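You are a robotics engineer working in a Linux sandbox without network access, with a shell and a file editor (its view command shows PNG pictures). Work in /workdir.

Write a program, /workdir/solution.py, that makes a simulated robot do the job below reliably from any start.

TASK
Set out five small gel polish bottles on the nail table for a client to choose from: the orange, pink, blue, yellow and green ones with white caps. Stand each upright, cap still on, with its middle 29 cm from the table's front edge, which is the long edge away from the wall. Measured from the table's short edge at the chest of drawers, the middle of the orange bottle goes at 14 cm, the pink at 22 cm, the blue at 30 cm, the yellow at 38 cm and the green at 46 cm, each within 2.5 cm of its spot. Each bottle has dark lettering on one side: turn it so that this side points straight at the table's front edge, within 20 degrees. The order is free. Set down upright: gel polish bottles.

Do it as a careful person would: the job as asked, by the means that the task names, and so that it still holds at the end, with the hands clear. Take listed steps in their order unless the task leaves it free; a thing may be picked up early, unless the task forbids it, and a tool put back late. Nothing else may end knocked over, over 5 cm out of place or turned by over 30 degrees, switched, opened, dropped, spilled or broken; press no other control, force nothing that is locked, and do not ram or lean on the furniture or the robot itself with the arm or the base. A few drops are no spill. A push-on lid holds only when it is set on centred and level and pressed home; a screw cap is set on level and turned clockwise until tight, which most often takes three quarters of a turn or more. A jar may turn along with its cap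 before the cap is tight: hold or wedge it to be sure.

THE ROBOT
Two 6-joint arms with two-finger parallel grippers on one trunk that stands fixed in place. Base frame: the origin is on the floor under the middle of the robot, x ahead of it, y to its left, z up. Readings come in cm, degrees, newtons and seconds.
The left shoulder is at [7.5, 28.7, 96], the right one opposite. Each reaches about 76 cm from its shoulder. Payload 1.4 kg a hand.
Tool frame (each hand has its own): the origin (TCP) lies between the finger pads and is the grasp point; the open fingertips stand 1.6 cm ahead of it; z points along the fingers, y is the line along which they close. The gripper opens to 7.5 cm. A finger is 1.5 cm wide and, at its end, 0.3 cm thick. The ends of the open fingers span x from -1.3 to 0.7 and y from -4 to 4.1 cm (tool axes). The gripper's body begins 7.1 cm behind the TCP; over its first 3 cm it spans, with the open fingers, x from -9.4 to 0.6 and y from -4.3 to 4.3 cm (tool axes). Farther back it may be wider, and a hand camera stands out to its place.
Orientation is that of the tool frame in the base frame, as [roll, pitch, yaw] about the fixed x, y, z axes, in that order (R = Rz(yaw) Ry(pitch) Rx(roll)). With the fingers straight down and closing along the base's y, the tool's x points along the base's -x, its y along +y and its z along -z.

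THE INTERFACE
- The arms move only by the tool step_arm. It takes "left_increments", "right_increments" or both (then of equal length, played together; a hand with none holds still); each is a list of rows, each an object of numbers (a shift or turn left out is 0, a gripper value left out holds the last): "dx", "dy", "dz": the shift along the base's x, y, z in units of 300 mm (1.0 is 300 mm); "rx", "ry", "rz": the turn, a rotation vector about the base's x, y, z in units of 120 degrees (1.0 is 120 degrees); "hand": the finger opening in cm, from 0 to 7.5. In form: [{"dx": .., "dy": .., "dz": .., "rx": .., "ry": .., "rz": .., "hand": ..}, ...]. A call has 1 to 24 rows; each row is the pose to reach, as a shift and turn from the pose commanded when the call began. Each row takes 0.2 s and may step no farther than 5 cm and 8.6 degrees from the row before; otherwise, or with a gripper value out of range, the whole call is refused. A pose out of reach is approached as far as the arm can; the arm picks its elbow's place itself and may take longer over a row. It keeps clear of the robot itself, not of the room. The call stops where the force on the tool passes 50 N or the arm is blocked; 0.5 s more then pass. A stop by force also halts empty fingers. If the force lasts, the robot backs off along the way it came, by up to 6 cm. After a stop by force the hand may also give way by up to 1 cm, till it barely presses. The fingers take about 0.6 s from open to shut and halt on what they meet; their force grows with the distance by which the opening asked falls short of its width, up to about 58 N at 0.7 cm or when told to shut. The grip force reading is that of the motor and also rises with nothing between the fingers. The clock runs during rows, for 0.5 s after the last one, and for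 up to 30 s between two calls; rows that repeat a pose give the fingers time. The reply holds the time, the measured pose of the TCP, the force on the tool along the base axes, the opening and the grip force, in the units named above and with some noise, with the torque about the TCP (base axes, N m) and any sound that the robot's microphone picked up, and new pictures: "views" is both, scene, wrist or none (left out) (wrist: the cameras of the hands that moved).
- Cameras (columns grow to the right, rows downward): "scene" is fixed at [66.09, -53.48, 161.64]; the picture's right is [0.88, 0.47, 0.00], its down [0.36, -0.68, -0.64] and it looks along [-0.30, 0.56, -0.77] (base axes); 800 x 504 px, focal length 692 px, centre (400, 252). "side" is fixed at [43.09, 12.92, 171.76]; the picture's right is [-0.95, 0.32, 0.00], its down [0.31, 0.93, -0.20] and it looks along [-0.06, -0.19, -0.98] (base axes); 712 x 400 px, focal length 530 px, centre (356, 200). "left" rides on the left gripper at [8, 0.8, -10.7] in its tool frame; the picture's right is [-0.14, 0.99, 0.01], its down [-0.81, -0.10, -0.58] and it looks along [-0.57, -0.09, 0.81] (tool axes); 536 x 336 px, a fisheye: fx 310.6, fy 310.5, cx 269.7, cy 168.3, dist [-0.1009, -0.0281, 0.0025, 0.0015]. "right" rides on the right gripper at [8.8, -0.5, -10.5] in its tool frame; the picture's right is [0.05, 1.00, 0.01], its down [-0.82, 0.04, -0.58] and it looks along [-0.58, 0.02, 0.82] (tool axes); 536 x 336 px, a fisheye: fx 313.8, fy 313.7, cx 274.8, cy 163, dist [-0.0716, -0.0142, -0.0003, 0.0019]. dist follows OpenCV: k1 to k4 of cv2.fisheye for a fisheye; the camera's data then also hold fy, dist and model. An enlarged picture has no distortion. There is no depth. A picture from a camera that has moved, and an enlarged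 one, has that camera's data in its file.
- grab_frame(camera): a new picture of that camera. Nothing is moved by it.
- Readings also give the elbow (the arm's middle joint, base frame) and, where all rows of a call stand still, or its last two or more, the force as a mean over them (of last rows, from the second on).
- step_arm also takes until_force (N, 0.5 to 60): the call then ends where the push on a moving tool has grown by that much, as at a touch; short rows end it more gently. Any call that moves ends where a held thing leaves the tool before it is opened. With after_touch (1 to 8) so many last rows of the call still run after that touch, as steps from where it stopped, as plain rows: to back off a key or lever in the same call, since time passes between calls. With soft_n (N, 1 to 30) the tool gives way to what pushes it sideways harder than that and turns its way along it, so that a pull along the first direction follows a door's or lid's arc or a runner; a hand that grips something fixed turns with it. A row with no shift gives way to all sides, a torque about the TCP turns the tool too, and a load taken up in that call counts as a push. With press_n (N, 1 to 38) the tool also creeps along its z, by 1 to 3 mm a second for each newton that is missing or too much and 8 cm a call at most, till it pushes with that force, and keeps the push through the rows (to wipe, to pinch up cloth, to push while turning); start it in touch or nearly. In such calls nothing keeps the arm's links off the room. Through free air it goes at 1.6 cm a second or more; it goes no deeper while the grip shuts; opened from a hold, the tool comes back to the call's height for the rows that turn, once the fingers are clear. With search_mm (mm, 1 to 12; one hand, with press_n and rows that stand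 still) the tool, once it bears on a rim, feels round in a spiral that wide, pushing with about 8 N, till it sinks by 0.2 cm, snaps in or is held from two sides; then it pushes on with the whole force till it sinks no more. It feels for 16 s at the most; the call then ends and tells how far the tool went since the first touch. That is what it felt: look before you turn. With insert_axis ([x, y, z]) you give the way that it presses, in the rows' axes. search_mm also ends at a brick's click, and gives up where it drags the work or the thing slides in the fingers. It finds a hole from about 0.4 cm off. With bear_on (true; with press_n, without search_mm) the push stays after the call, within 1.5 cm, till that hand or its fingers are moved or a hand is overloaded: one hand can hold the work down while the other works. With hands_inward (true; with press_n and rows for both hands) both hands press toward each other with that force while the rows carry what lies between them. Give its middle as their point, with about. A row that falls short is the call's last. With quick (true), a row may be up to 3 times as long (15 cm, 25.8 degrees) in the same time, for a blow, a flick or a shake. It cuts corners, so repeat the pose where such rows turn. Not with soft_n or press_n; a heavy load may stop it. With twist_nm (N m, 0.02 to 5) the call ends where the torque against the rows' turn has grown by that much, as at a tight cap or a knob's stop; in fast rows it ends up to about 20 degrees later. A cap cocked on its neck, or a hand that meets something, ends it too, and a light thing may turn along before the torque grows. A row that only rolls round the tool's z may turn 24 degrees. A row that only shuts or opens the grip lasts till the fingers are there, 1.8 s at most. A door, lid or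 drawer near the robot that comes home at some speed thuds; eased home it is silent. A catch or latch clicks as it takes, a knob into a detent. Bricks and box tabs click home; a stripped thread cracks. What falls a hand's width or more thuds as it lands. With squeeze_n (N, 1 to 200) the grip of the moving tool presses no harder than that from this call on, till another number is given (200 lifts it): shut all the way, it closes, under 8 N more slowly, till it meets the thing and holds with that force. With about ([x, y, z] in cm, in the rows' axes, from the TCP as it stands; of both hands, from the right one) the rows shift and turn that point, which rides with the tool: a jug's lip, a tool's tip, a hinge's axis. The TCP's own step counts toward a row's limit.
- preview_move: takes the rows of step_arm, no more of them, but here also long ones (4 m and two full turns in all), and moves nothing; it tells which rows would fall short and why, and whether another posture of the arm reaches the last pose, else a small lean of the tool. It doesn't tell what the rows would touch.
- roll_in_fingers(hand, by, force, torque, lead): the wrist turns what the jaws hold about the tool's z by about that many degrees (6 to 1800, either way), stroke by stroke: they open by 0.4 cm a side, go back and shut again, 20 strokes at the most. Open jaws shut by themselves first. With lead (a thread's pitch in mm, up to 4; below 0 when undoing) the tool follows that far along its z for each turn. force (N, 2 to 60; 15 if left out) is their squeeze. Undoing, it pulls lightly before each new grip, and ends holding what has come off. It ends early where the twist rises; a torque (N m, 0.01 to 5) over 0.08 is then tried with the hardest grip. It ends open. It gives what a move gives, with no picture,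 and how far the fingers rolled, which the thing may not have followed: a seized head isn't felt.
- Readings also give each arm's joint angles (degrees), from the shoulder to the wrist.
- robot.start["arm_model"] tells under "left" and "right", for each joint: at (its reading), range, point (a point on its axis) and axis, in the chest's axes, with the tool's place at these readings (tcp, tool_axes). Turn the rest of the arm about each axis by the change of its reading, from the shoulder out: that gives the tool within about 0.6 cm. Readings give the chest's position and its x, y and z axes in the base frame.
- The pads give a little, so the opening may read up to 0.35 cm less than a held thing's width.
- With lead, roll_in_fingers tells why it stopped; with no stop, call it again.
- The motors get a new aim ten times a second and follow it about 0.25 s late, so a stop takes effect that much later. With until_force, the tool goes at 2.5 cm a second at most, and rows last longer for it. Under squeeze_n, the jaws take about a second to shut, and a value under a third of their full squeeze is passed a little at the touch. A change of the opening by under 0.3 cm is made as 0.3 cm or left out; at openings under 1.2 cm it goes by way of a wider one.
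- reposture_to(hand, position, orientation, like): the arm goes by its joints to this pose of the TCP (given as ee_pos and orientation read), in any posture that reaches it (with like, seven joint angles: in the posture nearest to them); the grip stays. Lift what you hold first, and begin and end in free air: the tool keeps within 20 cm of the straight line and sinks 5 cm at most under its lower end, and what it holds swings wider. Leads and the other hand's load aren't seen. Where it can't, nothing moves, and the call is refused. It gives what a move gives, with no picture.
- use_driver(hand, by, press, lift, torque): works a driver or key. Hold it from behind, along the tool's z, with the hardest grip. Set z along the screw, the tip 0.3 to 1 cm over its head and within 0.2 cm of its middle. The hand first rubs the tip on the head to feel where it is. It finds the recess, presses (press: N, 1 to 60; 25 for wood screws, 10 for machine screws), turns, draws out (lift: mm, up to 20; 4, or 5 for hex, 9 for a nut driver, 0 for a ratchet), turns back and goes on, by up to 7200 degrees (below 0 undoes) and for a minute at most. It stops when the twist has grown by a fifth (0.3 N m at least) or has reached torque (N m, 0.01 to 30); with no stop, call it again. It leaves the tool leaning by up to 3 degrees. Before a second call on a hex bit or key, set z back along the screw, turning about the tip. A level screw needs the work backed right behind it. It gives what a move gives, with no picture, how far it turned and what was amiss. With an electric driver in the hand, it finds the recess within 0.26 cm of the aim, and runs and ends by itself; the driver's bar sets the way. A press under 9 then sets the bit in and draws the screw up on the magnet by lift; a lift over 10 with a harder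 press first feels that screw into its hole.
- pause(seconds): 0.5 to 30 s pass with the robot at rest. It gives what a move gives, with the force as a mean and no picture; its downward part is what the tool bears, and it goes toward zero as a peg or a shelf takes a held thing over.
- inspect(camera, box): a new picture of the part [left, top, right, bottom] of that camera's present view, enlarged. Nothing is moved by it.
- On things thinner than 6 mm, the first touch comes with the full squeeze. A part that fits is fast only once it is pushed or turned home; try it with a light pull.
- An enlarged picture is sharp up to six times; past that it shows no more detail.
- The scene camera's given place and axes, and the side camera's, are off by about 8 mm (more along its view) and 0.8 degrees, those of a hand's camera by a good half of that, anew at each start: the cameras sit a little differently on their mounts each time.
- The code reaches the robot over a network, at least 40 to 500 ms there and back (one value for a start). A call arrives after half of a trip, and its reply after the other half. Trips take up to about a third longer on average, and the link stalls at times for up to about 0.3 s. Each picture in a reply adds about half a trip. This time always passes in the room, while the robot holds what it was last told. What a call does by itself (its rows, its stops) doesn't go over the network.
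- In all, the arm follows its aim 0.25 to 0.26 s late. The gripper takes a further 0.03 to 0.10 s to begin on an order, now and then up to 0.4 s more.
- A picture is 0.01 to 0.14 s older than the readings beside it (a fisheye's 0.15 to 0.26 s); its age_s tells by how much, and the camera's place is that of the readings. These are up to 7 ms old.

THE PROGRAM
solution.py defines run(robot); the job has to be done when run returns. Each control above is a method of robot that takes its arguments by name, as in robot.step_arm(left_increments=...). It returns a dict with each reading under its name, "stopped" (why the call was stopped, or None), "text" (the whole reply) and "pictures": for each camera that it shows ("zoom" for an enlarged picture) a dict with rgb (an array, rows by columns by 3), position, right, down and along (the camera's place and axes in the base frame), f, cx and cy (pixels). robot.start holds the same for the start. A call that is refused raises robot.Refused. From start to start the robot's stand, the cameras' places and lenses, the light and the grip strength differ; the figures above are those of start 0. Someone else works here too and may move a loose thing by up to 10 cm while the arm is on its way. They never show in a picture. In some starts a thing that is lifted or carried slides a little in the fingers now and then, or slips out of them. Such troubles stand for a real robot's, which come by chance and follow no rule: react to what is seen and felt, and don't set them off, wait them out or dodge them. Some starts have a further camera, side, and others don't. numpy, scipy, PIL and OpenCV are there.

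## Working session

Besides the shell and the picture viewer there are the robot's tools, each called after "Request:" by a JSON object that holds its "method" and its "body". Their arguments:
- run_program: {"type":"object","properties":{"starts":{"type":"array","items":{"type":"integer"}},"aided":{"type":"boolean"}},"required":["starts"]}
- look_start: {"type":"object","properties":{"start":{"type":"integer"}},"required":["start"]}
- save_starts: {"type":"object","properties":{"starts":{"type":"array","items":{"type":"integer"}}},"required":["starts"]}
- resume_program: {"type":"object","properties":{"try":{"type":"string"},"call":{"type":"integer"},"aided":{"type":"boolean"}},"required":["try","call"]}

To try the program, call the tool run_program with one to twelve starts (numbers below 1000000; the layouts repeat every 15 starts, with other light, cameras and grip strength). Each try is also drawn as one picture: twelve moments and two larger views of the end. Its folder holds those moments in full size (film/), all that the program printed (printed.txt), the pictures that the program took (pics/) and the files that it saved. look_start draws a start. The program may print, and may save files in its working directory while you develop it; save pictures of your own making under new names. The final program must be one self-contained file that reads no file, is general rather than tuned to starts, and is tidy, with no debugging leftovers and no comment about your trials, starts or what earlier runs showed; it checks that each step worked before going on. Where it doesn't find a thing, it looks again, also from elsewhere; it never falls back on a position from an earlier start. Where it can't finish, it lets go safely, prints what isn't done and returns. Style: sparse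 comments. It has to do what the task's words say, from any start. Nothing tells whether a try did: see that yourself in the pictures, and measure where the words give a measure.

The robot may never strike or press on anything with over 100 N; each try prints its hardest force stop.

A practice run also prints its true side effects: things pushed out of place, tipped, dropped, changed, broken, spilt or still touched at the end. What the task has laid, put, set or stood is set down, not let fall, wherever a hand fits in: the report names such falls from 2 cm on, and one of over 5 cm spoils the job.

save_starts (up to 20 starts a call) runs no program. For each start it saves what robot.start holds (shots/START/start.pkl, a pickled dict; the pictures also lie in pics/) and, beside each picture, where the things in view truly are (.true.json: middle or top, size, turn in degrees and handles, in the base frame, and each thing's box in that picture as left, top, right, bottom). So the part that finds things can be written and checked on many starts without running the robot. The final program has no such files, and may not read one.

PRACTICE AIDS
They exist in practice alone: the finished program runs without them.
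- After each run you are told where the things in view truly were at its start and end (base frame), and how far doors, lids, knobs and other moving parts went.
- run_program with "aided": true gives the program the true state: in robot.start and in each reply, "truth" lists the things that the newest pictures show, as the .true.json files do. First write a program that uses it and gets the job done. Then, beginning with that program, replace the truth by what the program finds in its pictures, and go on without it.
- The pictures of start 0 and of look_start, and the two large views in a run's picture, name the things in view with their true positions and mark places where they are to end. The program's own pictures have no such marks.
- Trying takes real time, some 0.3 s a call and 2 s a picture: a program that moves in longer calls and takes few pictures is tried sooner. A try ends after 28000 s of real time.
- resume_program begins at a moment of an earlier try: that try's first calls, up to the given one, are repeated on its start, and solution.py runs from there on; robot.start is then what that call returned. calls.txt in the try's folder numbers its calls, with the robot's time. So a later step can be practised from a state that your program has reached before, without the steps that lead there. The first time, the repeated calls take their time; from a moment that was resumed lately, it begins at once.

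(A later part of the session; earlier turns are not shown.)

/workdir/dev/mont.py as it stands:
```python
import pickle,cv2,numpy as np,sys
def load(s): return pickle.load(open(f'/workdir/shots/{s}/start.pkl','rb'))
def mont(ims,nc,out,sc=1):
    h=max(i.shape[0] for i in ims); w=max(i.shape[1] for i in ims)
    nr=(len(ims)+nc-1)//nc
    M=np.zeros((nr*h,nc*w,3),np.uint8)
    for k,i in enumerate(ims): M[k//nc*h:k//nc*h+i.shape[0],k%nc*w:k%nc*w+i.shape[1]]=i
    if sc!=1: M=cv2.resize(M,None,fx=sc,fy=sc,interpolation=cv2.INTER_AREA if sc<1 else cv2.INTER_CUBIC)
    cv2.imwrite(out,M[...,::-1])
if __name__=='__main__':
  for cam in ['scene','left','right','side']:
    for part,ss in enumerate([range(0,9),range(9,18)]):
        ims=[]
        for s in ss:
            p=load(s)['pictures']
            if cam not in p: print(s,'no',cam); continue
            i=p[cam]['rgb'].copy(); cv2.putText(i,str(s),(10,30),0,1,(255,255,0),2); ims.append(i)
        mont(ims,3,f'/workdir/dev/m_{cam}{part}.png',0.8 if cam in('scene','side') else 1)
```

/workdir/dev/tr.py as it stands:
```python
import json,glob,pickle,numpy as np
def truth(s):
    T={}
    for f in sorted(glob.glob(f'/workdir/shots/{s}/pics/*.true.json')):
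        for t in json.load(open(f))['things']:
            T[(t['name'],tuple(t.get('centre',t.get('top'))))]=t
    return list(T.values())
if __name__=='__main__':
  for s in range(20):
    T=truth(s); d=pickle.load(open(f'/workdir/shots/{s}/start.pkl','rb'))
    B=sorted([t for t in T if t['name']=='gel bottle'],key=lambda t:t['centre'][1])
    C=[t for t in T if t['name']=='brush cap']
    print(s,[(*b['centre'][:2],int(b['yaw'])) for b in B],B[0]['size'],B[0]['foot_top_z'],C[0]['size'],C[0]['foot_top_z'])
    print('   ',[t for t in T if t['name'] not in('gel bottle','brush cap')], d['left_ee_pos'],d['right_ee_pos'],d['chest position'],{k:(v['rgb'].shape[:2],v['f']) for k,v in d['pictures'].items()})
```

```bash
cd /workdir; cat > solution.py <<'E'
import numpy as np, pickle, cv2
def proj(p,X):
    d=np.array(X)-p['position']; x,y,z=d@p['right'],d@p['down'],d@p['along']
    if p.get('model')=='fisheye':
        r=np.hypot(x,y); t=np.arctan2(r,z); k=p['dist']; td=t*(1+k[0]*t**2+k[1]*t**4+k[2]*t**6+k[3]*t**8)
        return p['cx']+p['f']*td*x/r,p['cy']+p['fy']*td*y/r
    return p['cx']+p['f']*x/z,p['cy']+p['f']*y/z
def run(robot):
    s=robot.start
    print(type(s['truth']), str(s['truth'])[:600])
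    T=s['truth']
    T=T['things'] if isinstance(T,dict) else T
    B=sorted({tuple(t['centre']) for t in T if t['name']=='gel bottle'},key=lambda c:c[1])
    out=[]
    for cam,ids,h in [('left',[0,2,3],32),('scene',[0,2,5],28)]:
        for i in ids:
            u,v=proj(s['pictures'][cam],np.array(B[i])+[0,0,1.2])
            r=robot.inspect(camera=cam,box=[int(u-h),int(v-h),int(u+h),int(v+h)])
            z=r['pictures']['zoom']; print({k:(v if k!='rgb' else v.shape) for k,v in z.items()}); print(r.keys(), r['text'][:300])
            out.append(z)
    r=robot.inspect(camera='left',box=[100,80,450,230]); z=r['pictures']['zoom']; print({k:(v if k!='rgb' else v.shape) for k,v in z.items()})
    r=robot.inspect(camera='scene',box=[250,0,450,140]); z=r['pictures']['zoom']; print({k:(v if k!='rgb' else v.shape) for k,v in z.items()})
    r=robot.grab_frame(camera='left'); print(r.keys(),r['text'][:400])
    r=robot.preview_move(left_increments=[{'dx':1.1,'dz':-0.7}]); print({k:v for k,v in r.items() if k!='truth'})
    r=robot.step_arm(left_increments=[{'dx':0.1}],views='both'); print({k:v for k,v in r.items() if k not in('truth','pictures')},r['pictures'].keys())
E
```

```text
(no output)
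```

Request:
{"method": "run_program", "body": {"starts": [0], "aided": true}}

```text
start 0: the program ran to its end; ended at 7 s after 11 calls; force stops 0; side effects: none; picture: runs/002_start0/film.png
truly, at the start (base frame, cm): gel bottle middle [46.7, -16.6, 78.4], turned -26.0 degrees; nail table top [71.8, 45.2, 76.2], turned -86.0 degrees; gel bottle middle [44.1, -8.7, 78.4], turned -156.0 degrees; gel bottle middle [45.6, -0.6, 78.4], turned -141.0 degrees; gel bottle middle [43.1, 7.2, 78.4], turned -136.0 degrees; gel bottle middle [44.6, 15.4, 78.4], turned -36.0 degrees; brush cap middle [43.1, 7.2, 79.9], turned -136.0 degrees; brush cap middle [44.6, 15.4, 79.9], turned -36.0 degrees; brush cap middle [45.6, -0.6, 79.9], turned -141.0 degrees; brush cap middle [44.1, -8.7, 79.9], turned -156.0 degrees; brush cap middle [44.9, 26.4, 79.9], turned 94.0 degrees; gel bottle middle [44.9, 26.4, 78.4], turned 94.0 degrees; brush cap middle [46.7, -16.6, 79.9], turned -26.0 degrees
truly, at the end (base frame, cm): gel bottle middle [46.7, -16.6, 78.4], turned -26.0 degrees; nail table top [71.8, 45.2, 76.2], turned -86.0 degrees; gel bottle middle [44.1, -8.7, 78.4], turned -156.0 degrees; gel bottle middle [45.6, -0.6, 78.4], turned -141.0 degrees; gel bottle middle [43.1, 7.2, 78.4], turned -136.0 degrees; gel bottle middle [44.6, 15.4, 78.4], turned -36.0 degrees; brush cap middle [43.1, 7.2, 79.9], turned -136.0 degrees; brush cap middle [44.6, 15.4, 79.9], turned -36.0 degrees; brush cap middle [45.6, -0.6, 79.9], turned -141.0 degrees; brush cap middle [44.1, -8.7, 79.9], turned -156.0 degrees; brush cap middle [44.9, 26.4, 79.9], turned 94.0 degrees; gel bottle middle [44.9, 26.4, 78.4], turned 94.0 degrees; brush cap middle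 [46.7, -16.6, 79.9], turned -26.0 degrees
3)}
{'position': array([ 66.09, -53.48, 161.64]), 'right': array([0.8829, 0.4695, 0.    ]), 'down': array([ 0.3621, -0.6809, -0.6366]), 'along': array([-0.2989,  0.5621, -0.7712]), 'f': 2492.5, 'cx': 580.0, 'cy': 907.2, 'age_s': 0.069, 'rgb': (504, 800, 3)}
dict_keys(['stopped', 'text', 'taken', 'truth', 'pictures']) taken
{'stopped': None, 'text': 'left hand would fall short: row 1 (row 1: joint 4 at its end (1 is at the shoulder); short by 13.5 cm and 0.0 degrees; no clear posture reaches the last pose from here; it does with the tool turned by [0.0, -30.0, 0.0] degrees about the base axes)', 'left hand would fall short': 'row 1 (row 1: joint 4 at its end (1 is at the shoulder); short by 13.5 cm and 0.0 degrees; no clear posture reaches the last pose from here; it does with the tool turned by [0.0, -30.0, 0.0] degrees about the base axes)', 'pictures': {}}
{'stopped': None, 'text': "t: 6.1\nleft_ee_pos: [28.99, 8.3, 102.18]\nleft_orientation: [179.7, 0.4, -179.8]\nleft_wrist_force: [-7.1, 4.1, -4.2]\nleft_wrist_torque: [-0.04, -0.06, 0.08]\nleft_width: 7.5\nleft_finger_force: 0.0\nleft_joint angles: [38.6, 18.1, 0.0, 73.9, 87.9, 90.5, 38.8]\nleft_elbow: [14.0, 23.61, 121.09]\nright_ee_pos: [26.09, -46.78, 98.57]\nright_orientation: [-179.3, -0.1, 179.8]\nright_wrist_force: [0.1, -1.3, 0.4]\nright_wrist_torque: [0.02, -0.01, -0.02]\nright_width: 7.5\nright_finger_force: 0.0\nright_joint angles: [-34.1, 5.2, 0.0, 97.9, 76.6, 90.6, -33.8]\nright_elbow: [9.61, -32.5, 122.29]\nleft joints allow a turn about the tool's z of: [0.0, -80.0]\nchest position: [-0.01, 0.01, 96.01]\nchest axes: [[1.0, 0.0, 0.0], [0.0, 1.0, 0.0], [0.0, 0.0, 1.0]]", 't': 6.1, 'left_ee_pos': [28.99, 8.3, 102.18], 'left_orientation': [179.7, 0.4, -179.8], 'left_wrist_force':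 [-7.1, 4.1, -4.2], 'left_wrist_torque': [-0.04, -0.06, 0.08], 'left_width': 7.5, 'left_finger_force': 0.0, 'left_joint angles': [38.6, 18.1, 0.0, 73.9, 87.9, 90.5, 38.8], 'left_elbow': [14.0, 23.61, 121.09], 'right_ee_pos': [26.09, -46.78, 98.57], 'right_orientation': [-179.3, -0.1, 179.8], 'right_wrist_force': [0.1, -1.3, 0.4], 'right_wrist_torque': [0.02, -0.01, -0.02], 'right_width': 7.5, 'right_finger_force': 0.0, 'right_joint angles': [-34.1, 5.2, 0.0, 97.9, 76.6, 90.6, -33.8], 'right_elbow': [9.61, -32.5, 122.29], "left joints allow a turn about the tool's z of": [0.0, -80.0], 'chest position': [-0.01, 0.01, 96.01], 'chest axes': [[1.0, 0.0, 0.0], [0.0, 1.0, 0.0], [0.0, 0.0, 1.0]]} dict_keys(['scene', 'left'])
```

```bash
cd /workdir; ls runs/002_start0 runs/002_start0/pics runs/002_start0/film; cut -c1-420 runs/002_start0/printed.txt | head -16; cat runs/002_start0/calls.txt | cut -c1-200
```

```text
runs/002_start0:
calls.txt
film
film.png
pics
printed.txt
solution.py

runs/002_start0/film:
00_0s.png
01_0s.png
02_5s.png
03_5s.png
04_5s.png
05_5s.png
06_6s.png
07_6s.png
08_6s.png
09_6s.png
10_7s.png
11_7s.png

runs/002_start0/pics:
000_left.json
000_left.png
000_right.json
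000_right.png
000_scene.json
000_scene.png
000_side.json
000_side.png
001_zoom.json
001_zoom.png
002_zoom.json
002_zoom.png
003_zoom.json
003_zoom.png
004_zoom.json
004_zoom.png
005_zoom.json
005_zoom.png
006_zoom.json
006_zoom.png
007_zoom.json
007_zoom.png
008_zoom.json
008_zoom.png
009_left.json
009_left.png
012_left.json
012_left.png
012_scene.json
012_scene.png
<class 'list'> [{'name': 'gel bottle', 'centre': [46.7, -16.6, 78.4], 'size': [2.8, 2.8, 4.5], 'yaw': -26.0, 'tilt': 0, 'foot_top_z': [76.1, 80.6]}, {'name': 'nail table', 'top': [71.8, 45.2, 76.2], 'size': [144.0, 40.0], 'yaw': -86.0}, {'name': 'gel bottle', 'centre': [44.1, -8.7, 78.4], 'size': [2.8, 2.8, 4.5], 'yaw': -156.0, 'tilt': 0, 'foot_top_z': [76.1, 80.6]}, {'name': 'gel bottle', 'centre': [45.6, -0.6, 78.4
{'position': array([ 18.2 ,   8.96, 112.97]), 'right': array([ 0.1344,  0.9909, -0.0031]), 'down': array([ 0.8037, -0.1072,  0.5853]), 'along': array([ 0.5796, -0.0812, -0.8108]), 'f': 1850.3, 'cx': 1165.1, 'cy': 3.1, 'age_s': 0.164, 'rgb': (536, 536, 3)}
dict_keys(['stopped', 'text', '5.96 times; it has an f, cx and cy of its own', 'truth', 'pictures']) 5.96 times; it has an f, cx and cy of its own
{'position': array([ 18.2 ,   8.96, 112.97]), 'right': array([ 0.1344,  0.9909, -0.0031]), 'down': array([ 0.8037, -0.1072,  0.5853]), 'along': array([ 0.5796, -0.0811, -0.8108]), 'f': 1999.5, 'cx': 539.4, 'cy': 101.6, 'age_s': 0.176, 'rgb': (536, 536, 3)}
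dict_keys(['stopped', 'text', '6.44 times; it has an f, cx and cy of its own', 'truth', 'pictures']) 6.44 times; it has an f, cx and cy of its own
{'position': array([ 18.2 ,   8.96, 112.97]), 'right': array([ 0.1344,  0.9909, -0.0031]), 'down': array([ 0.8037, -0.1072,  0.5853]), 'along': array([ 0.5796, -0.0811, -0.8108]), 'f': 1999.5, 'cx': 187.2, 'cy': 237.2, 'age_s': 0.153, 'rgb': (536, 536, 3)}
dict_keys(['stopped', 'text', '6.44 times; it has an f, cx and cy of its own', 'truth', 'pictures']) 6.44 times; it has an f, cx and cy of its own
{'position': array([ 66.09, -53.48, 161.64]), 'right': array([0.8829, 0.4695, 0.    ]), 'down': array([ 0.3621, -0.6809, -0.6366]), 'along': array([-0.2989,  0.5621, -0.7712]), 'f': 6231.3, 'cx': 391.0, 'cy': -1134.0, 'age_s': 0.08, 'rgb': (504, 800, 3)}
dict_keys(['stopped', 'text', '9.00 times; it has an f, cx and cy of its own', 'truth', 'pictures']) 9.00 times; it has an f, cx and cy of its own
{'position': array([ 66.09, -53.48, 161.64]), 'right': array([0.8829, 0.4695, 0.    ]), 'down': array([ 0.3621, -0.6809, -0.6366]), 'along': array([-0.2989,  0.5621, -0.7712]), 'f': 6231.3, 'cx': -23.0, 'cy': -297.0, 'age_s': 0.038, 'rgb': (504, 800, 3)}
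dict_keys(['stopped', 'text', '9.00 times; it has an f, cx and cy of its own', 'truth', 'pictures']) 9.00 times; it has an f, cx and cy of its own
{'position': array([ 66.09, -53.48, 161.64]), 'right': array([0.8829, 0.4695, 0.    ]), 'down': array([ 0.3621, -0.6809, -0.6366]), 'along': array([-0.2989,  0.5621, -0.7712]), 'f': 6231.3, 'cx': -617.0, 'cy': 792.0, 'age_s': 0.053, 'rgb': (504, 800, 3)}
dict_keys(['stopped', 'text', '9.00 times; it has an f, cx and cy of its own', 'truth', 'pictures']) 9.00 times; it has an f, cx and cy of its own
{'position': array([ 18.2 ,   8.96, 112.97]), 'right': array([ 0.1344,  0.9909, -0.0031]), 'down': array([ 0.8037, -0.1072,  0.5853]), 'along': array([ 0.5796, -0.0811, -0.8108]), 'f': 383.1, 'cx': 256.1, 'cy': 289.8, 'age_s': 0.182, 'rgb': (536, 536, 3)}
{'position': array([ 66.09, -53.48, 161.64]), 'right': array([0.8829, 0.4695, 0.    ]), 'down': array([ 0.3621, -0.6809, -0.6366]), 'along': array([-0.2989,  0.5621, -0.7712]), 'f': 2492.5, 'cx': 580.0, 'cy': 907.2, 'age_s': 0.069, 'rgb': (504, 800, 3)}
dict_keys(['stopped', 'text', 'taken', 'truth', 'pictures']) taken
1 0.2 s inspect
2 0.8 s inspect
3 1.4 s inspect
4 1.9 s inspect
5 2.5 s inspect
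6 3.0 s inspect
7 3.5 s inspect
8 4.0 s inspect
9 4.5 s grab_frame
10 5.1 s preview_move
11 6.1 s step_arm
```

```bash
cd /workdir; cat > dev/mm.py <<'E'
import sys,cv2
sys.path.insert(0,'/workdir/dev')
from mont import mont
# usage: mm.py out ncols scale files...
out,nc,sc=sys.argv[1],int(sys.argv[2]),float(sys.argv[3])
ims=[]
for f in sys.argv[4:]:
    i=cv2.imread(f)[...,::-1].copy(); cv2.putText(i,f.split('/')[-1][:-4],(5,20),0,0.7,(255,255,0),2); ims.append(i)
mont(ims,nc,out,sc)
E
python3 dev/mm.py dev/v.png 3 0.7 runs/002_start0/pics/00[1-8]_zoom.png
```

```text
(no output)
```

View /workdir/dev/v.png

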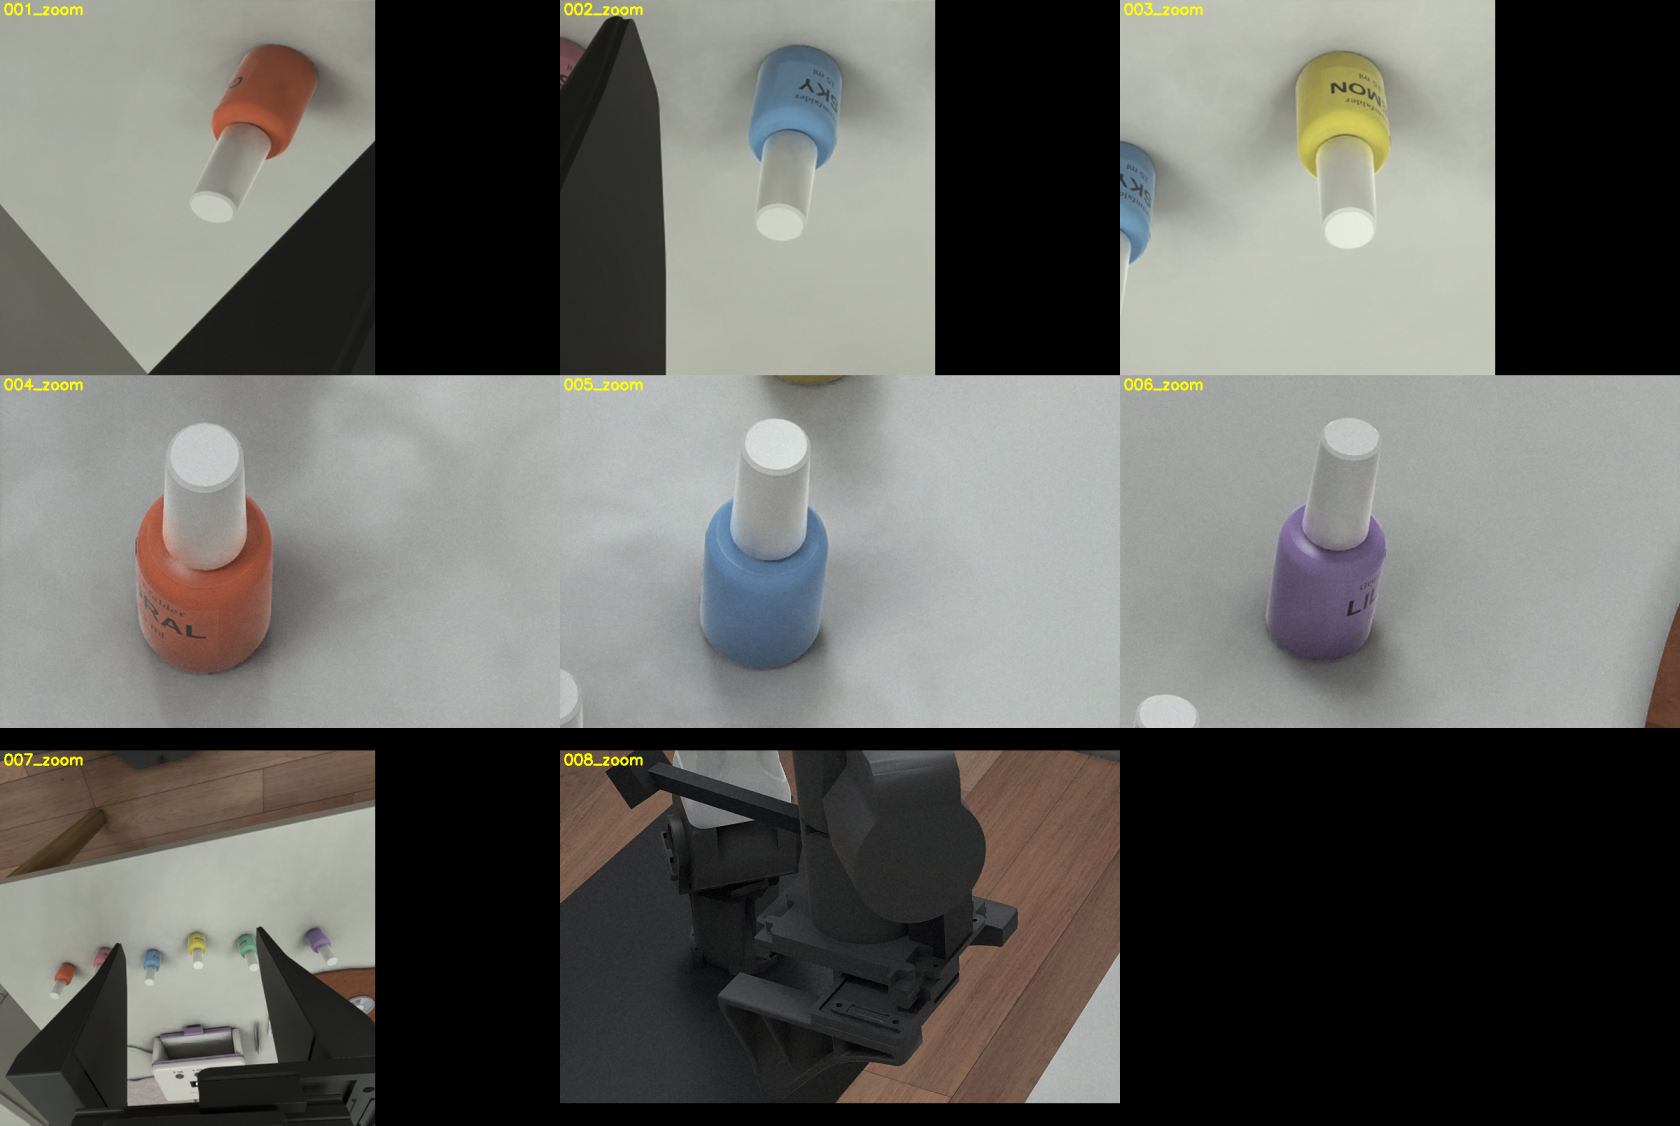

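```bash
cd /workdir
cat > dev/kin.py <<'E'
import numpy as np
from scipy.spatial.transform import Rotation as Rot
def hand_axes(a,t):
    a,t=np.radians(a),np.radians(t)
    z=np.array([np.sin(t)*np.cos(a),np.sin(t)*np.sin(a),-np.cos(t)]); y=np.array([-np.sin(a),np.cos(a),0])
    return np.column_stack([np.cross(y,z),y,z])
def ik(side,p,R):
    W=p+R@np.array([-4.4,0,-16.65])-np.array([6,30 if side=='left' else -30,96])
    ph=np.arctan2(W[1],W[0]); er=np.array([np.cos(ph),np.sin(ph),0]); et=np.array([-er[1],er[0],0]); z=R[:,2]
    sd=np.arcsin(z@et); P=np.arctan2(z@er,z[2])%(2*np.pi)
    r=np.hypot(*W[:2])-2-7.4*np.sin(P); h=W[2]-7.4*np.cos(P); D=np.hypot(r,h)
    a,b=26.4,25.22
    if D>a+b: return None,D
    bend=np.arccos((D*D-a*a-b*b)/(2*a*b)); q2=np.arctan2(r,h)-np.arctan2(b*np.sin(bend),a+b*np.cos(bend)); q3=bend+np.radians(13.77)
    n=-np.cos(P)*er+np.sin(P)*np.array([0,0,1.]); roll=np.arctan2(np.cross(n,-R[:,0])@z,n@-R[:,0])
    return np.degrees([ph,q2,q3,P-q2-q3,sd,roll]),D
if __name__=='__main__':
    import pickle
    for s in (0,3,7):
        d=pickle.load(open(f'/workdir/shots/{s}/start.pkl','rb'))
        for sd in('left','right'):
            m=d['arm_model'][sd]; R=np.array(m['tool_axes']).T; P=np.array(m['point']); A=np.array(m['axis'])
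            W=P[6]+A[6]*((P[5]-P[6])@A[6])
            print(np.round(ik(sd,np.array(d[sd+'_ee_pos']),Rot.from_euler('xyz',d[sd+'_orientation'],degrees=True).as_matrix())[0],1),d[sd+'_joint angles'],np.round(R.T@(W-m['tcp']),2),np.round(np.linalg.norm(W-P[4]),2))
    for x in (50,55,60,63):
      for y in (0,8,16):
        print(x,y,[ (t,round(ik('left',np.array([x,y,80.]),hand_axes(np.degrees(np.arctan2(y-30,x-6)),t))[1],1)) for t in (10,20,30,40,50)])
E
python3 dev/kin.py | sed 's/np.float64//g'
cat dev/kin.py | sed '/^if __name__/,$d' > solution.py; cat >> solution.py <<'E'
def proj(p,X):
    d=np.array(X)-p['position']; x,y,z=d@p['right'],d@p['down'],d@p['along']
    if p.get('model')=='fisheye':
        r=np.hypot(x,y); t=np.arctan2(r,z); k=p['dist']; td=t*(1+k[0]*t**2+k[1]*t**4+k[2]*t**6+k[3]*t**8)
        return p['cx']+p['f']*td*x/r,p['cy']+p['fy']*td*y/r
    return p['cx']+p['f']*x/z,p['cy']+p['f']*y/z
class A:
    def __init__(s,robot,side): s.r=robot; s.side=side; s.last=robot.start
    def pose(s): return np.array(s.last[s.side+'_ee_pos']),Rot.from_euler('xyz',s.last[s.side+'_orientation'],degrees=True).as_matrix()
    def go(s,p,R,hand=None,step=3,hold=1,**kw):
        p0,R0=s.pose(); d=np.array(p)-p0; rv=Rot.from_matrix(R@R0.T).as_rotvec(degrees=True)
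        return s.rel(d,rv,hand,step,hold,want=np.round(p,2),**kw)
    def rel(s,d,rv=(0,0,0),hand=None,step=3,hold=1,want=None,**kw):
        d=np.array(d,float); rv=np.array(rv,float)
        n=int(max(1,np.ceil(np.linalg.norm(d)/step),np.ceil(np.linalg.norm(rv)/6)))
        rows=[]
        for k in list(range(1,n+1))+[n]*hold:
            row=dict(zip(['dx','dy','dz','rx','ry','rz'],map(float,np.r_[d/30,rv/120]*k/n)))
            if hand is not None: row['hand']=hand
            rows.append(row)
        s.last=r=s.r.step_arm(**{s.side+'_increments':rows},**kw)
        S=s.side; print(r['t'],'want',want,'d',np.round(d,1),r[S+'_ee_pos'],r[S+'_orientation'],'F',r[S+'_wrist_force'],r[S+'_width'],r[S+'_finger_force'],r['stopped'])
        return r
def run(robot):
    st=robot.start; T=st['truth']
    B=sorted([t for t in T if t['name']=='gel bottle'],key=lambda t:t['centre'][1])
    def zoom(cam,X,h,pic=None):
        pic=pic or st['pictures'][cam]; u,v=proj(pic,X); H,W=pic['rgb'].shape[:2]
        r=robot.inspect(camera=cam,box=[max(0,int(u-h)),max(0,int(v-h)),min(W,int(u+h)),min(H,int(v+h))])
        print('    ',[(t['name'],t['centre'],t['yaw'],t['tilt'],t['foot_top_z']) for t in r['truth'] if 'foot_top_z' in t and np.linalg.norm(np.array(t['centre'][:2])-X[:2])<4])
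    for side,i,a0,a1 in (('left',3,25,-25),('right',1,70,10)):
        a=A(robot,side); b=B[i]; g=np.array(b['centre'][:2]+[b['foot_top_z'][0]+5.6])
        a.rel([0,0,0],hand=0,hold=4); robot.inspect(camera=side,box=[140,60,400,300])
        a.rel([0,0,0],hand=5,hold=4); robot.inspect(camera=side,box=[140,60,400,300])
        R=hand_axes(a0,30)
        a.go(g-R[:,2]*4+[0,0,4],R); r=a.go(g-R[:,2]*4+[0,0,1],R,views='wrist'); zoom(side,g-[0,0,2],90,r['pictures'][side])
        a.go(g,R,step=1); r=a.go(g,R,views='wrist'); zoom(side,g-[0,0,2],110,r['pictures'][side]); zoom('scene',g,60)
        r=a.rel([0,0,0],hand=0,hold=5,squeeze_n=15,views='wrist'); zoom(side,g-[0,0,2],110,r['pictures'][side]); zoom('scene',g,60)
        for k in range(4): a.rel([0,0,.5],hold=2)
        zoom('scene',g,60)
        g2=g+[12,0,0]; R=hand_axes(a1,30)
        a.go(g2+[0,0,2.5],R,step=1); zoom('scene',g2,60)
        a.go(g2+[0,0,1.2],R,step=1)
        for k in range(9): a.rel([0,0,-.3],hold=2)
        zoom('scene',g2,60)
        a.rel([0,0,0],hand=4,hold=3)
        a.rel(-R[:,2]*3+[0,0,4],step=1); zoom('scene',g2,60)
        a.go(st[side+'_ee_pos'],hand_axes(0,10))
E
```

```text
[-41.8  13.3  79.7  87.    0.5 -41.9] [41.7, 13.3, 0.0, 79.8, 86.9, 90.5, 41.8] [ -4.4    0.   -16.63] 7.4
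[-34.1   5.2  97.9  76.7  -0.6 -33.9] [-34.1, 5.2, 0.0, 97.9, 76.6, 90.6, -33.8] [ -4.4    0.   -16.63] 7.4
[-15.5  12.2  88.9  78.8   0.3 -15.4] [15.5, 12.2, 0.0, 89.0, 78.8, 90.3, 15.4] [ -4.4    0.   -16.63] 7.4
[-25.5   5.4  98.4  76.6  -0.8 -25.5] [-25.5, 5.4, 0.0, 98.4, 76.6, 90.8, -25.5] [-4.400e+00  1.000e-02 -1.663e+01] 7.39
[-29.5  12.7  90.4  76.6   0.3 -29.4] [29.5, 12.7, 0.0, 90.4, 76.6, 90.3, 29.4] [-4.400e+00 -1.000e-02 -1.663e+01] 7.4
[30.9 15.  87.5 77.3  0.5 30.8] [30.8, 15.0, 0.0, 87.6, 77.3, 89.5, 30.8] [ -4.41  -0.   -16.63] 7.4
50 0 [(10, (52.1)), (20, (47.9)), (30, (43.6)), (40, (39.5)), (50, (35.8))]
50 8 [(10, (48.1)), (20, (43.9)), (30, (39.6)), (40, (35.5)), (50, (31.7))]
50 16 [(10, (45.1)), (20, (40.9)), (30, (36.6)), (40, (32.5)), (50, (28.7))]
55 0 [(10, (56.2)), (20, (52.0)), (30, (47.8)), (40, (43.7)), (50, (40.0))]
55 8 [(10, (52.6)), (20, (48.3)), (30, (44.1)), (40, (40.0)), (50, (36.2))]
55 16 [(10, (49.8)), (20, (45.6)), (30, (41.3)), (40, (37.2)), (50, (33.5))]
60 0 [(10, (60.5)), (20, (56.3)), (30, (52.0)), (40, (48.0)), (50, (44.3))]
60 8 [(10, (57.1)), (20, (52.8)), (30, (48.6)), (40, (44.5)), (50, (40.8))]
60 16 [(10, (54.6)), (20, (50.4)), (30, (46.1)), (40, (42.0)), (50, (38.3))]
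63 0 [(10, (63.1)), (20, (58.9)), (30, (54.7)), (40, (50.6)), (50, (46.9))]
63 8 [(10, (59.9)), (20, (55.6)), (30, (51.4)), (40, (47.3)), (50, (43.6))]
63 16 [(10, (57.5)), (20, (53.2)), (30, (49.0)), (40, (44.9)), (50, (41.2))]
```

Request:
{"method": "run_program", "body": {"starts": [0], "aided": true}}

```text
start 0: the program ran to its end; ended at 113 s after 72 calls; force stops 0; side effects: none; picture: runs/003_start0/film.png
truly, at the start (base frame, cm): gel bottle middle [46.7, -16.6, 78.4], turned -26.0 degrees; nail table top [71.8, 45.2, 76.2], turned -86.0 degrees; gel bottle middle [44.1, -8.7, 78.4], turned -156.0 degrees; gel bottle middle [45.6, -0.6, 78.4], turned -141.0 degrees; gel bottle middle [43.1, 7.2, 78.4], turned -136.0 degrees; gel bottle middle [44.6, 15.4, 78.4], turned -36.0 degrees; brush cap middle [43.1, 7.2, 79.9], turned -136.0 degrees; brush cap middle [44.6, 15.4, 79.9], turned -36.0 degrees; brush cap middle [45.6, -0.6, 79.9], turned -141.0 degrees; brush cap middle [44.1, -8.7, 79.9], turned -156.0 degrees; brush cap middle [44.9, 26.4, 79.9], turned 94.0 degrees; gel bottle middle [44.9, 26.4, 78.4], turned 94.0 degrees; brush cap middle [46.7, -16.6, 79.9], turned -26.0 degrees
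truly, at the end (base frame, cm): gel bottle middle [46.7, -16.6, 78.4], turned -26.0 degrees; nail table top [71.8, 45.2, 76.2], turned -86.0 degrees; gel bottle middle [56.5, -7.8, 78.4], turned 142.0 degrees; gel bottle middle [45.6, -0.6, 78.4], turned -141.0 degrees; gel bottle middle [55.9, 6.4, 78.4], turned 173.0 degrees; gel bottle middle [44.6, 15.4, 78.4], turned -36.0 degrees; brush cap middle [44.6, 15.4, 79.9], turned -36.0 degrees; brush cap middle [45.6, -0.6, 79.9], turned -141.0 degrees; brush cap middle [44.9, 26.4, 79.9], turned 94.0 degrees; gel bottle middle [44.9, 26.4, 78.4], turned 94.0 degrees; brush cap middle [55.9, 6.4, 79.9], turned 173.0 degrees; brush cap middle [46.7, -16.6, 79.9], turned -26.0 degrees; brush cap middle [56.5, -7.8, 79.9], turned 142.0 degrees
truly, parts that move: thirty second key slides from 0 (shut) to 2 (open) mm: -0 at the start, -0 to -0 on the way, -0 at the end; sixty second key slides from 0 (shut) to 2 (open) mm: -0 at the start, -0 to -0 on the way, -0 at the end; ninety second key slides from 0 (shut) to 2 (open) mm: -0 at the start, -0 to -0 on the way, -0 at the end; curing lamp drawer slides from 0 (shut) to 100 (open) mm: 0 at the start, 0 to 0 on the way, 0 at the end
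79.2, 29.7, -110.3] F [-3.2, -1.6, -0.9] 1.56 11.2 None
80.0 want None d [0.  0.  0.5] [43.76, -8.83, 81.61] [178.7, 29.3, -110.6] F [-1.1, 0.0, -1.1] 1.56 11.2 None
81.5 want None d [0.  0.  0.5] [43.52, -8.93, 81.81] [178.1, 28.7, -110.9] F [-0.6, -0.5, -3.6] 1.56 11.1 None
83.0 want None d [0.  0.  0.5] [43.53, -8.86, 82.34] [178.2, 28.9, -110.8] F [0.2, -0.9, -3.3] 1.56 11.3 None
     [('gel bottle', [43.3, -9.0, 79.1], -157.0, 2, [76.8, 81.4]), ('brush cap', [43.3, -8.9, 80.7], -157.0, 2, [77.5, 83.9])]
87.2 want [56.1 -8.7 84.2] d [12.6  0.2  1.9] [56.28, -8.4, 85.24] [-178.6, 30.5, -169.0] F [-6.4, -3.5, -0.9] 1.56 11.0 None
     [('gel bottle', [55.8, -7.9, 82.2], 143.0, 2, [79.9, 84.5]), ('brush cap', [55.8, -8.0, 83.7], 143.0, 2, [80.5, 86.9])]
89.4 want [56.1 -8.7 82.9] d [-0.2 -0.3 -2.3] [56.29, -8.62, 83.4] [-179.7, 30.3, -169.9] F [-0.5, 0.8, 1.4] 1.56 11.0 None
90.9 want None d [ 0.   0.  -0.3] [56.3, -8.61, 83.0] [-179.6, 30.2, -169.8] F [-0.3, 0.4, 0.6] 1.56 11.6 None
92.3 want None d [ 0.   0.  -0.3] [56.33, -8.61, 82.74] [-179.7, 30.3, -169.9] F [0.3, 1.7, 2.0] 1.54 11.1 None
93.8 want None d [ 0.   0.  -0.3] [56.36, -8.58, 82.57] [-179.7, 30.4, -169.9] F [0.3, 0.0, 1.7] 1.54 11.1 None
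95.3 want None d [ 0.   0.  -0.3] [56.4, -8.69, 82.14] [-179.7, 30.3, -170.0] F [0.7, 0.6, 1.2] 1.54 11.0 None
96.8 want None d [ 0.   0.  -0.3] [56.41, -8.67, 81.92] [-179.7, 30.3, -170.0] F [-0.1, 0.8, 1.8] 1.54 10.7 None
98.2 want None d [ 0.   0.  -0.3] [56.45, -8.65, 81.69] [-179.7, 30.3, -170.0] F [0.5, 0.9, 1.1] 1.54 10.9 None
99.7 want None d [ 0.   0.  -0.3] [56.64, -8.54, 81.54] [-179.9, 30.9, -170.1] F [0.9, 1.2, 1.9] 1.54 10.5 None
101.2 want None d [ 0.   0.  -0.3] [56.75, -8.47, 81.52] [-180.0, 31.2, -170.1] F [1.2, 0.6, 3.7] 1.54 10.8 None
102.7 want None d [ 0.   0.  -0.3] [56.94, -8.4, 81.48] [179.8, 31.9, -170.2] F [2.0, 0.6, 3.0] 1.54 10.3 None
     [('gel bottle', [56.4, -7.9, 78.5], 142.0, 2, [76.1, 80.8]), ('brush cap', [56.4, -8.0, 80.0], 142.0, 2, [76.8, 83.2])]
105.1 want None d [0. 0. 0.] [56.77, -8.44, 81.2] [179.7, 31.7, -170.2] F [-0.8, 0.3, 2.2] 4.05 0.0 None
107.5 want None d [-1.5 -0.3  6.6] [54.64, -9.13, 85.6] [-179.7, 29.3, -170.2] F [-0.3, -1.0, -1.7] 4.05 0.2 None
     [('gel bottle', [56.5, -7.8, 78.4], 142.0, 0, [76.1, 80.6]), ('brush cap', [56.5, -7.8, 79.9], 142.0, 0, [76.8, 83.1])]
112.5 want [ 26.1  -46.78  98.57] d [-28.5 -37.6  13. ] [26.36, -46.52, 99.46] [-180.0, 11.0, 179.7] F [-2.2, 2.2, -2.5] 4.05 0.0 None
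```

```bash
cd /workdir; head -42 runs/003_start0/printed.txt | sed "s/, ('brush.*//; s/want None//" | cut -c1-170; ls runs/003_start0/pics/*zoom.png | head -12 | xargs python3 dev/mm.py dev/v.png 4 0.55
```

```text
2.1  d [0. 0. 0.] [26.21, 8.23, 102.31] [179.6, 0.3, -179.9] F [0.1, 0.4, -0.5] 0.0 44.2 None
5.0  d [0. 0. 0.] [26.21, 8.23, 102.31] [179.6, 0.3, -179.9] F [0.1, -0.5, -0.4] 4.99 0.0 None
7.9 want [41.29  6.35 89.16] d [ 15.1  -1.9 -13.1] [41.22, 5.96, 89.75] [-179.5, 30.0, -155.2] F [-1.0, -0.5, 2.0] 4.99 0.1 None
9.4 want [41.29  6.35 86.16] d [ 0.1  0.4 -3.6] [41.29, 6.36, 86.13] [-179.5, 30.0, -154.7] F [0.8, -1.2, 1.5] 4.99 0.1 None
     [('gel bottle', [43.1, 7.2, 78.4], -136.0, 0, [76.1, 80.6])
12.2 want [43.1  7.2 81.7] d [ 1.8  0.8 -4.4] [43.29, 7.2, 81.63] [-179.9, 30.4, -154.3] F [-0.4, -0.3, 2.0] 4.99 0.0 None
13.6 want [43.1  7.2 81.7] d [-0.2  0.   0.1] [43.16, 7.33, 81.55] [179.5, 30.3, -155.2] F [0.7, 0.5, 0.2] 4.99 0.1 None
     [('gel bottle', [43.1, 7.2, 78.4], -136.0, 0, [76.1, 80.6])
     [('gel bottle', [43.1, 7.2, 78.4], -136.0, 0, [76.1, 80.6])
19.3  d [0. 0. 0.] [43.06, 7.4, 81.48] [179.2, 30.2, -155.7] F [-1.7, 1.8, 0.3] 1.63 16.3 None
     [('gel bottle', [43.2, 7.0, 78.4], -137.0, 0, [76.1, 80.7])
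     [('gel bottle', [43.2, 7.0, 78.4], -137.0, 0, [76.1, 80.7])
22.0  d [0.  0.  0.5] [42.95, 7.47, 81.46] [178.9, 30.0, -155.8] F [0.2, -0.6, -0.4] 1.63 15.6 None
23.5  d [0.  0.  0.5] [42.77, 7.64, 81.5] [178.3, 29.7, -156.2] F [-0.3, -0.4, -2.4] 1.63 16.2 None
24.9  d [0.  0.  0.5] [42.54, 7.83, 81.82] [177.5, 29.3, -156.5] F [-0.6, 0.1, -3.1] 1.63 16.0 None
26.4  d [0.  0.  0.5] [42.6, 7.79, 82.29] [177.5, 29.2, -156.5] F [0.2, 0.2, -2.9] 1.63 15.7 None
     [('gel bottle', [42.7, 7.5, 79.2], -136.0, 2, [76.9, 81.5])
30.6 want [55.1  7.2 84.2] d [12.5 -0.6  1.9] [55.28, 7.02, 85.3] [-178.7, 30.6, 156.0] F [-5.4, 1.5, -0.5] 1.63 16.4 None
     [('gel bottle', [55.4, 6.5, 82.4], 174.0, 1, [80.1, 84.6])
32.9 want [55.1  7.2 82.9] d [-0.2  0.2 -2.4] [55.21, 7.15, 83.26] [-179.5, 30.0, 154.9] F [1.3, -0.5, 1.0] 1.63 16.2 None
34.5  d [ 0.   0.  -0.3] [55.18, 7.16, 82.84] [-179.5, 29.9, 154.9] F [-0.5, -0.2, 1.2] 1.63 16.2 None
35.9  d [ 0.   0.  -0.3] [55.17, 7.08, 82.55] [-179.5, 30.0, 154.9] F [0.7, -0.4, 0.7] 1.63 15.2 None
37.4  d [ 0.   0.  -0.3] [55.23, 7.12, 82.29] [-179.5, 29.9, 154.9] F [0.1, -0.7, 1.7] 1.63 15.8 None
38.8  d [ 0.   0.  -0.3] [55.2, 7.14, 81.99] [-179.5, 29.9, 154.9] F [-0.1, -0.4, 2.4] 1.63 15.2 None
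40.3  d [ 0.   0.  -0.3] [55.22, 7.13, 81.7] [-179.5, 29.9, 154.9] F [0.1, 0.0, 0.5] 1.63 15.8 None
41.7  d [ 0.   0.  -0.3] [55.22, 7.12, 81.37] [-179.5, 29.9, 154.9] F [-1.4, -0.3, 1.7] 1.63 15.9 None
43.3  d [ 0.   0.  -0.3] [55.33, 7.03, 81.34] [-179.5, 30.3, 154.9] F [-2.5, 1.0, 0.9] 1.63 15.5 None
44.8  d [ 0.   0.  -0.3] [55.46, 6.95, 81.34] [-179.5, 30.7, 154.8] F [-0.2, 1.3, 2.3] 1.63 15.8 None
46.3  d [ 0.   0.  -0.3] [55.67, 6.87, 81.31] [-179.5, 31.2, 154.9] F [-0.7, 1.0, 3.4] 1.63 15.9 None
     [('gel bottle', [55.9, 6.4, 78.4], 174.0, 1, [76.1, 80.7])
48.7  d [0. 0. 0.] [55.63, 6.89, 81.18] [-179.7, 31.0, 154.8] F [-2.2, 0.6, 2.4] 4.03 0.0 None
51.2  d [-1.4  0.6  6.6] [53.64, 7.89, 85.46] [-179.6, 28.6, 154.8] F [-0.9, 0.1, -1.7] 4.03 0.2 None
     [('gel bottle', [55.9, 6.4, 78.4], 173.0, 0, [76.1, 80.6])
55.2 want [ 26.2    8.23 102.31] d [-27.4   0.3  16.9] [26.64, 8.23, 103.04] [179.4, 10.6, 179.9] F [-1.3, 2.6, -4.0] 4.03 0.0 None
57.5  d [0. 0. 0.] [26.08, -46.8, 98.57] [-179.3, -0.1, 179.7] F [-0.1, 0.1, 0.1] 0.0 44.8 None
60.3  d [0. 0. 0.] [26.09, -46.79, 98.57] [-179.3, -0.1, 179.8] F [0.3, -0.2, 1.0] 4.95 0.0 None
64.7 want [ 43.42 -10.58  89.16] d [17.3 36.2 -9.4] [43.21, -10.92, 89.17] [180.0, 29.5, -110.3] F [-5.8, -3.1, -0.5] 4.95 0.0 None
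66.1 want [ 43.42 -10.58  86.16] d [ 0.2  0.3 -3. ] [43.86, -10.38, 86.69] [-179.2, 30.5, -109.7] F [0.5, 0.8, 0.7] 4.95 0.1 None
     [('gel bottle', [44.1, -8.7, 78.4], -156.0, 0, [76.1, 80.6])
69.0 want [44.1 -8.7 81.7] d [ 0.2  1.7 -5. ] [44.0, -8.67, 81.54] [179.5, 30.2, -109.9] F [-3.3, -2.2, 1.4] 4.95 0.2 None
70.3 want [44.1 -8.7 81.7] d [ 0.1 -0.   0.2] [44.0, -8.69, 81.53] [179.7, 30.0, -109.8] F [-2.6, -1.9, 0.5] 4.95 0.1 None
     [('gel bottle', [44.1, -8.7, 78.4], -156.0, 0, [76.1, 80.6])
```

View /workdir/dev/v.png

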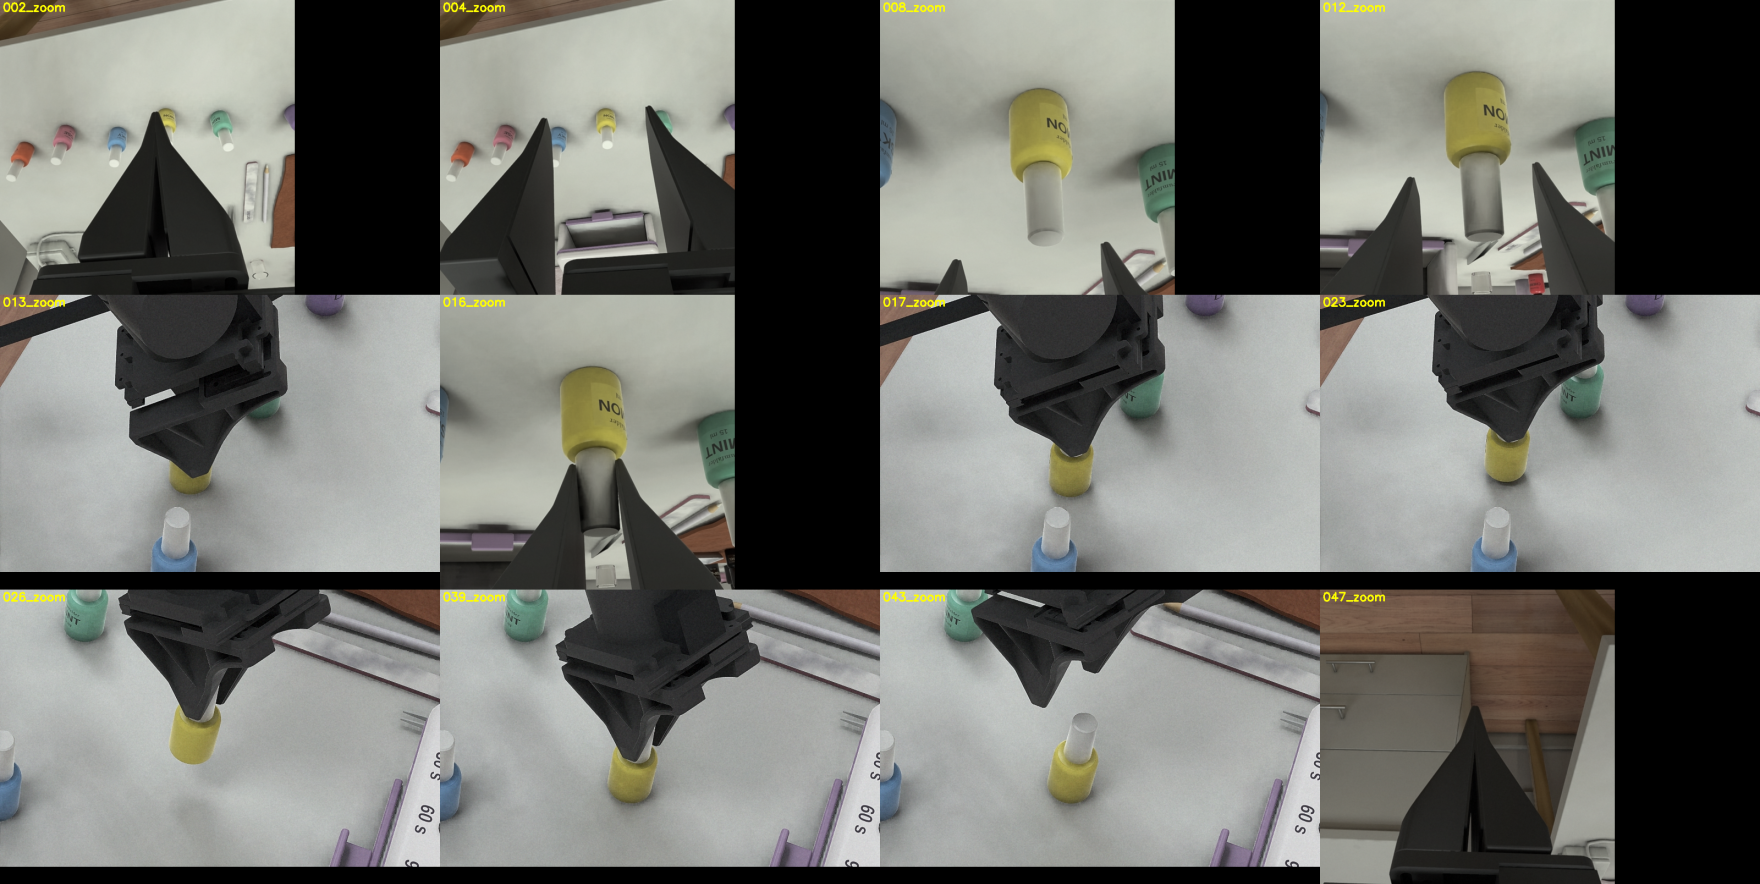

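Request:
{"method": "save_starts", "body": {"starts": [20,21,22,23,24,25,26,27,28,29,30,31,32,33,34,35,36,37,38,39]}}

```text
shots/20: start.pkl, pics/000_scene.true.json, pics/000_right.true.json, pics/000_left.true.json, pics/000_side.true.json
shots/21: start.pkl, pics/000_scene.true.json, pics/000_right.true.json, pics/000_left.true.json, pics/000_side.true.json
shots/22: start.pkl, pics/000_scene.true.json, pics/000_right.true.json, pics/000_left.true.json, pics/000_side.true.json
shots/23: start.pkl, pics/000_scene.true.json, pics/000_right.true.json, pics/000_left.true.json, pics/000_side.true.json
shots/24: start.pkl, pics/000_scene.true.json, pics/000_right.true.json, pics/000_left.true.json, pics/000_side.true.json
shots/25: start.pkl, pics/000_scene.true.json, pics/000_right.true.json, pics/000_left.true.json, pics/000_side.true.json
shots/26: start.pkl, pics/000_scene.true.json, pics/000_right.true.json, pics/000_left.true.json, pics/000_side.true.json
shots/27: start.pkl, pics/000_scene.true.json, pics/000_right.true.json, pics/000_left.true.json, pics/000_side.true.json
shots/28: start.pkl, pics/000_scene.true.json, pics/000_right.true.json, pics/000_left.true.json, pics/000_side.true.json
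shots/29: start.pkl, pics/000_scene.true.json, pics/000_right.true.json, pics/000_left.true.json, pics/000_side.true.json
shots/30: start.pkl, pics/000_scene.true.json, pics/000_right.true.json, pics/000_left.true.json, pics/000_side.true.json
shots/31: start.pkl, pics/000_scene.true.json, pics/000_right.true.json, pics/000_left.true.json, pics/000_side.true.json
shots/32: start.pkl, pics/000_scene.true.json, pics/000_right.true.json, pics/000_left.true.json, pics/000_side.true.json
shots/33: start.pkl, pics/000_scene.true.json, pics/000_right.true.json, pics/000_left.true.json, pics/000_side.true.json
shots/34: start.pkl, pics/000_scene.true.json, pics/000_right.true.json, pics/000_left.true.json, pics/000_side.true.json
shots/35: start.pkl, pics/000_scene.true.json, pics/000_right.true.json, pics/000_left.true.json, pics/000_side.true.json
shots/36: start.pkl, pics/000_scene.true.json, pics/000_right.true.json, pics/000_left.true.json, pics/000_side.true.json
shots/37: start.pkl, pics/000_scene.true.json, pics/000_right.true.json, pics/000_left.true.json, pics/000_side.true.json
shots/38: start.pkl, pics/000_scene.true.json, pics/000_right.true.json, pics/000_left.true.json, pics/000_side.true.json
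shots/39: start.pkl, pics/000_scene.true.json, pics/000_right.true.json, pics/000_left.true.json, pics/000_side.true.json
```

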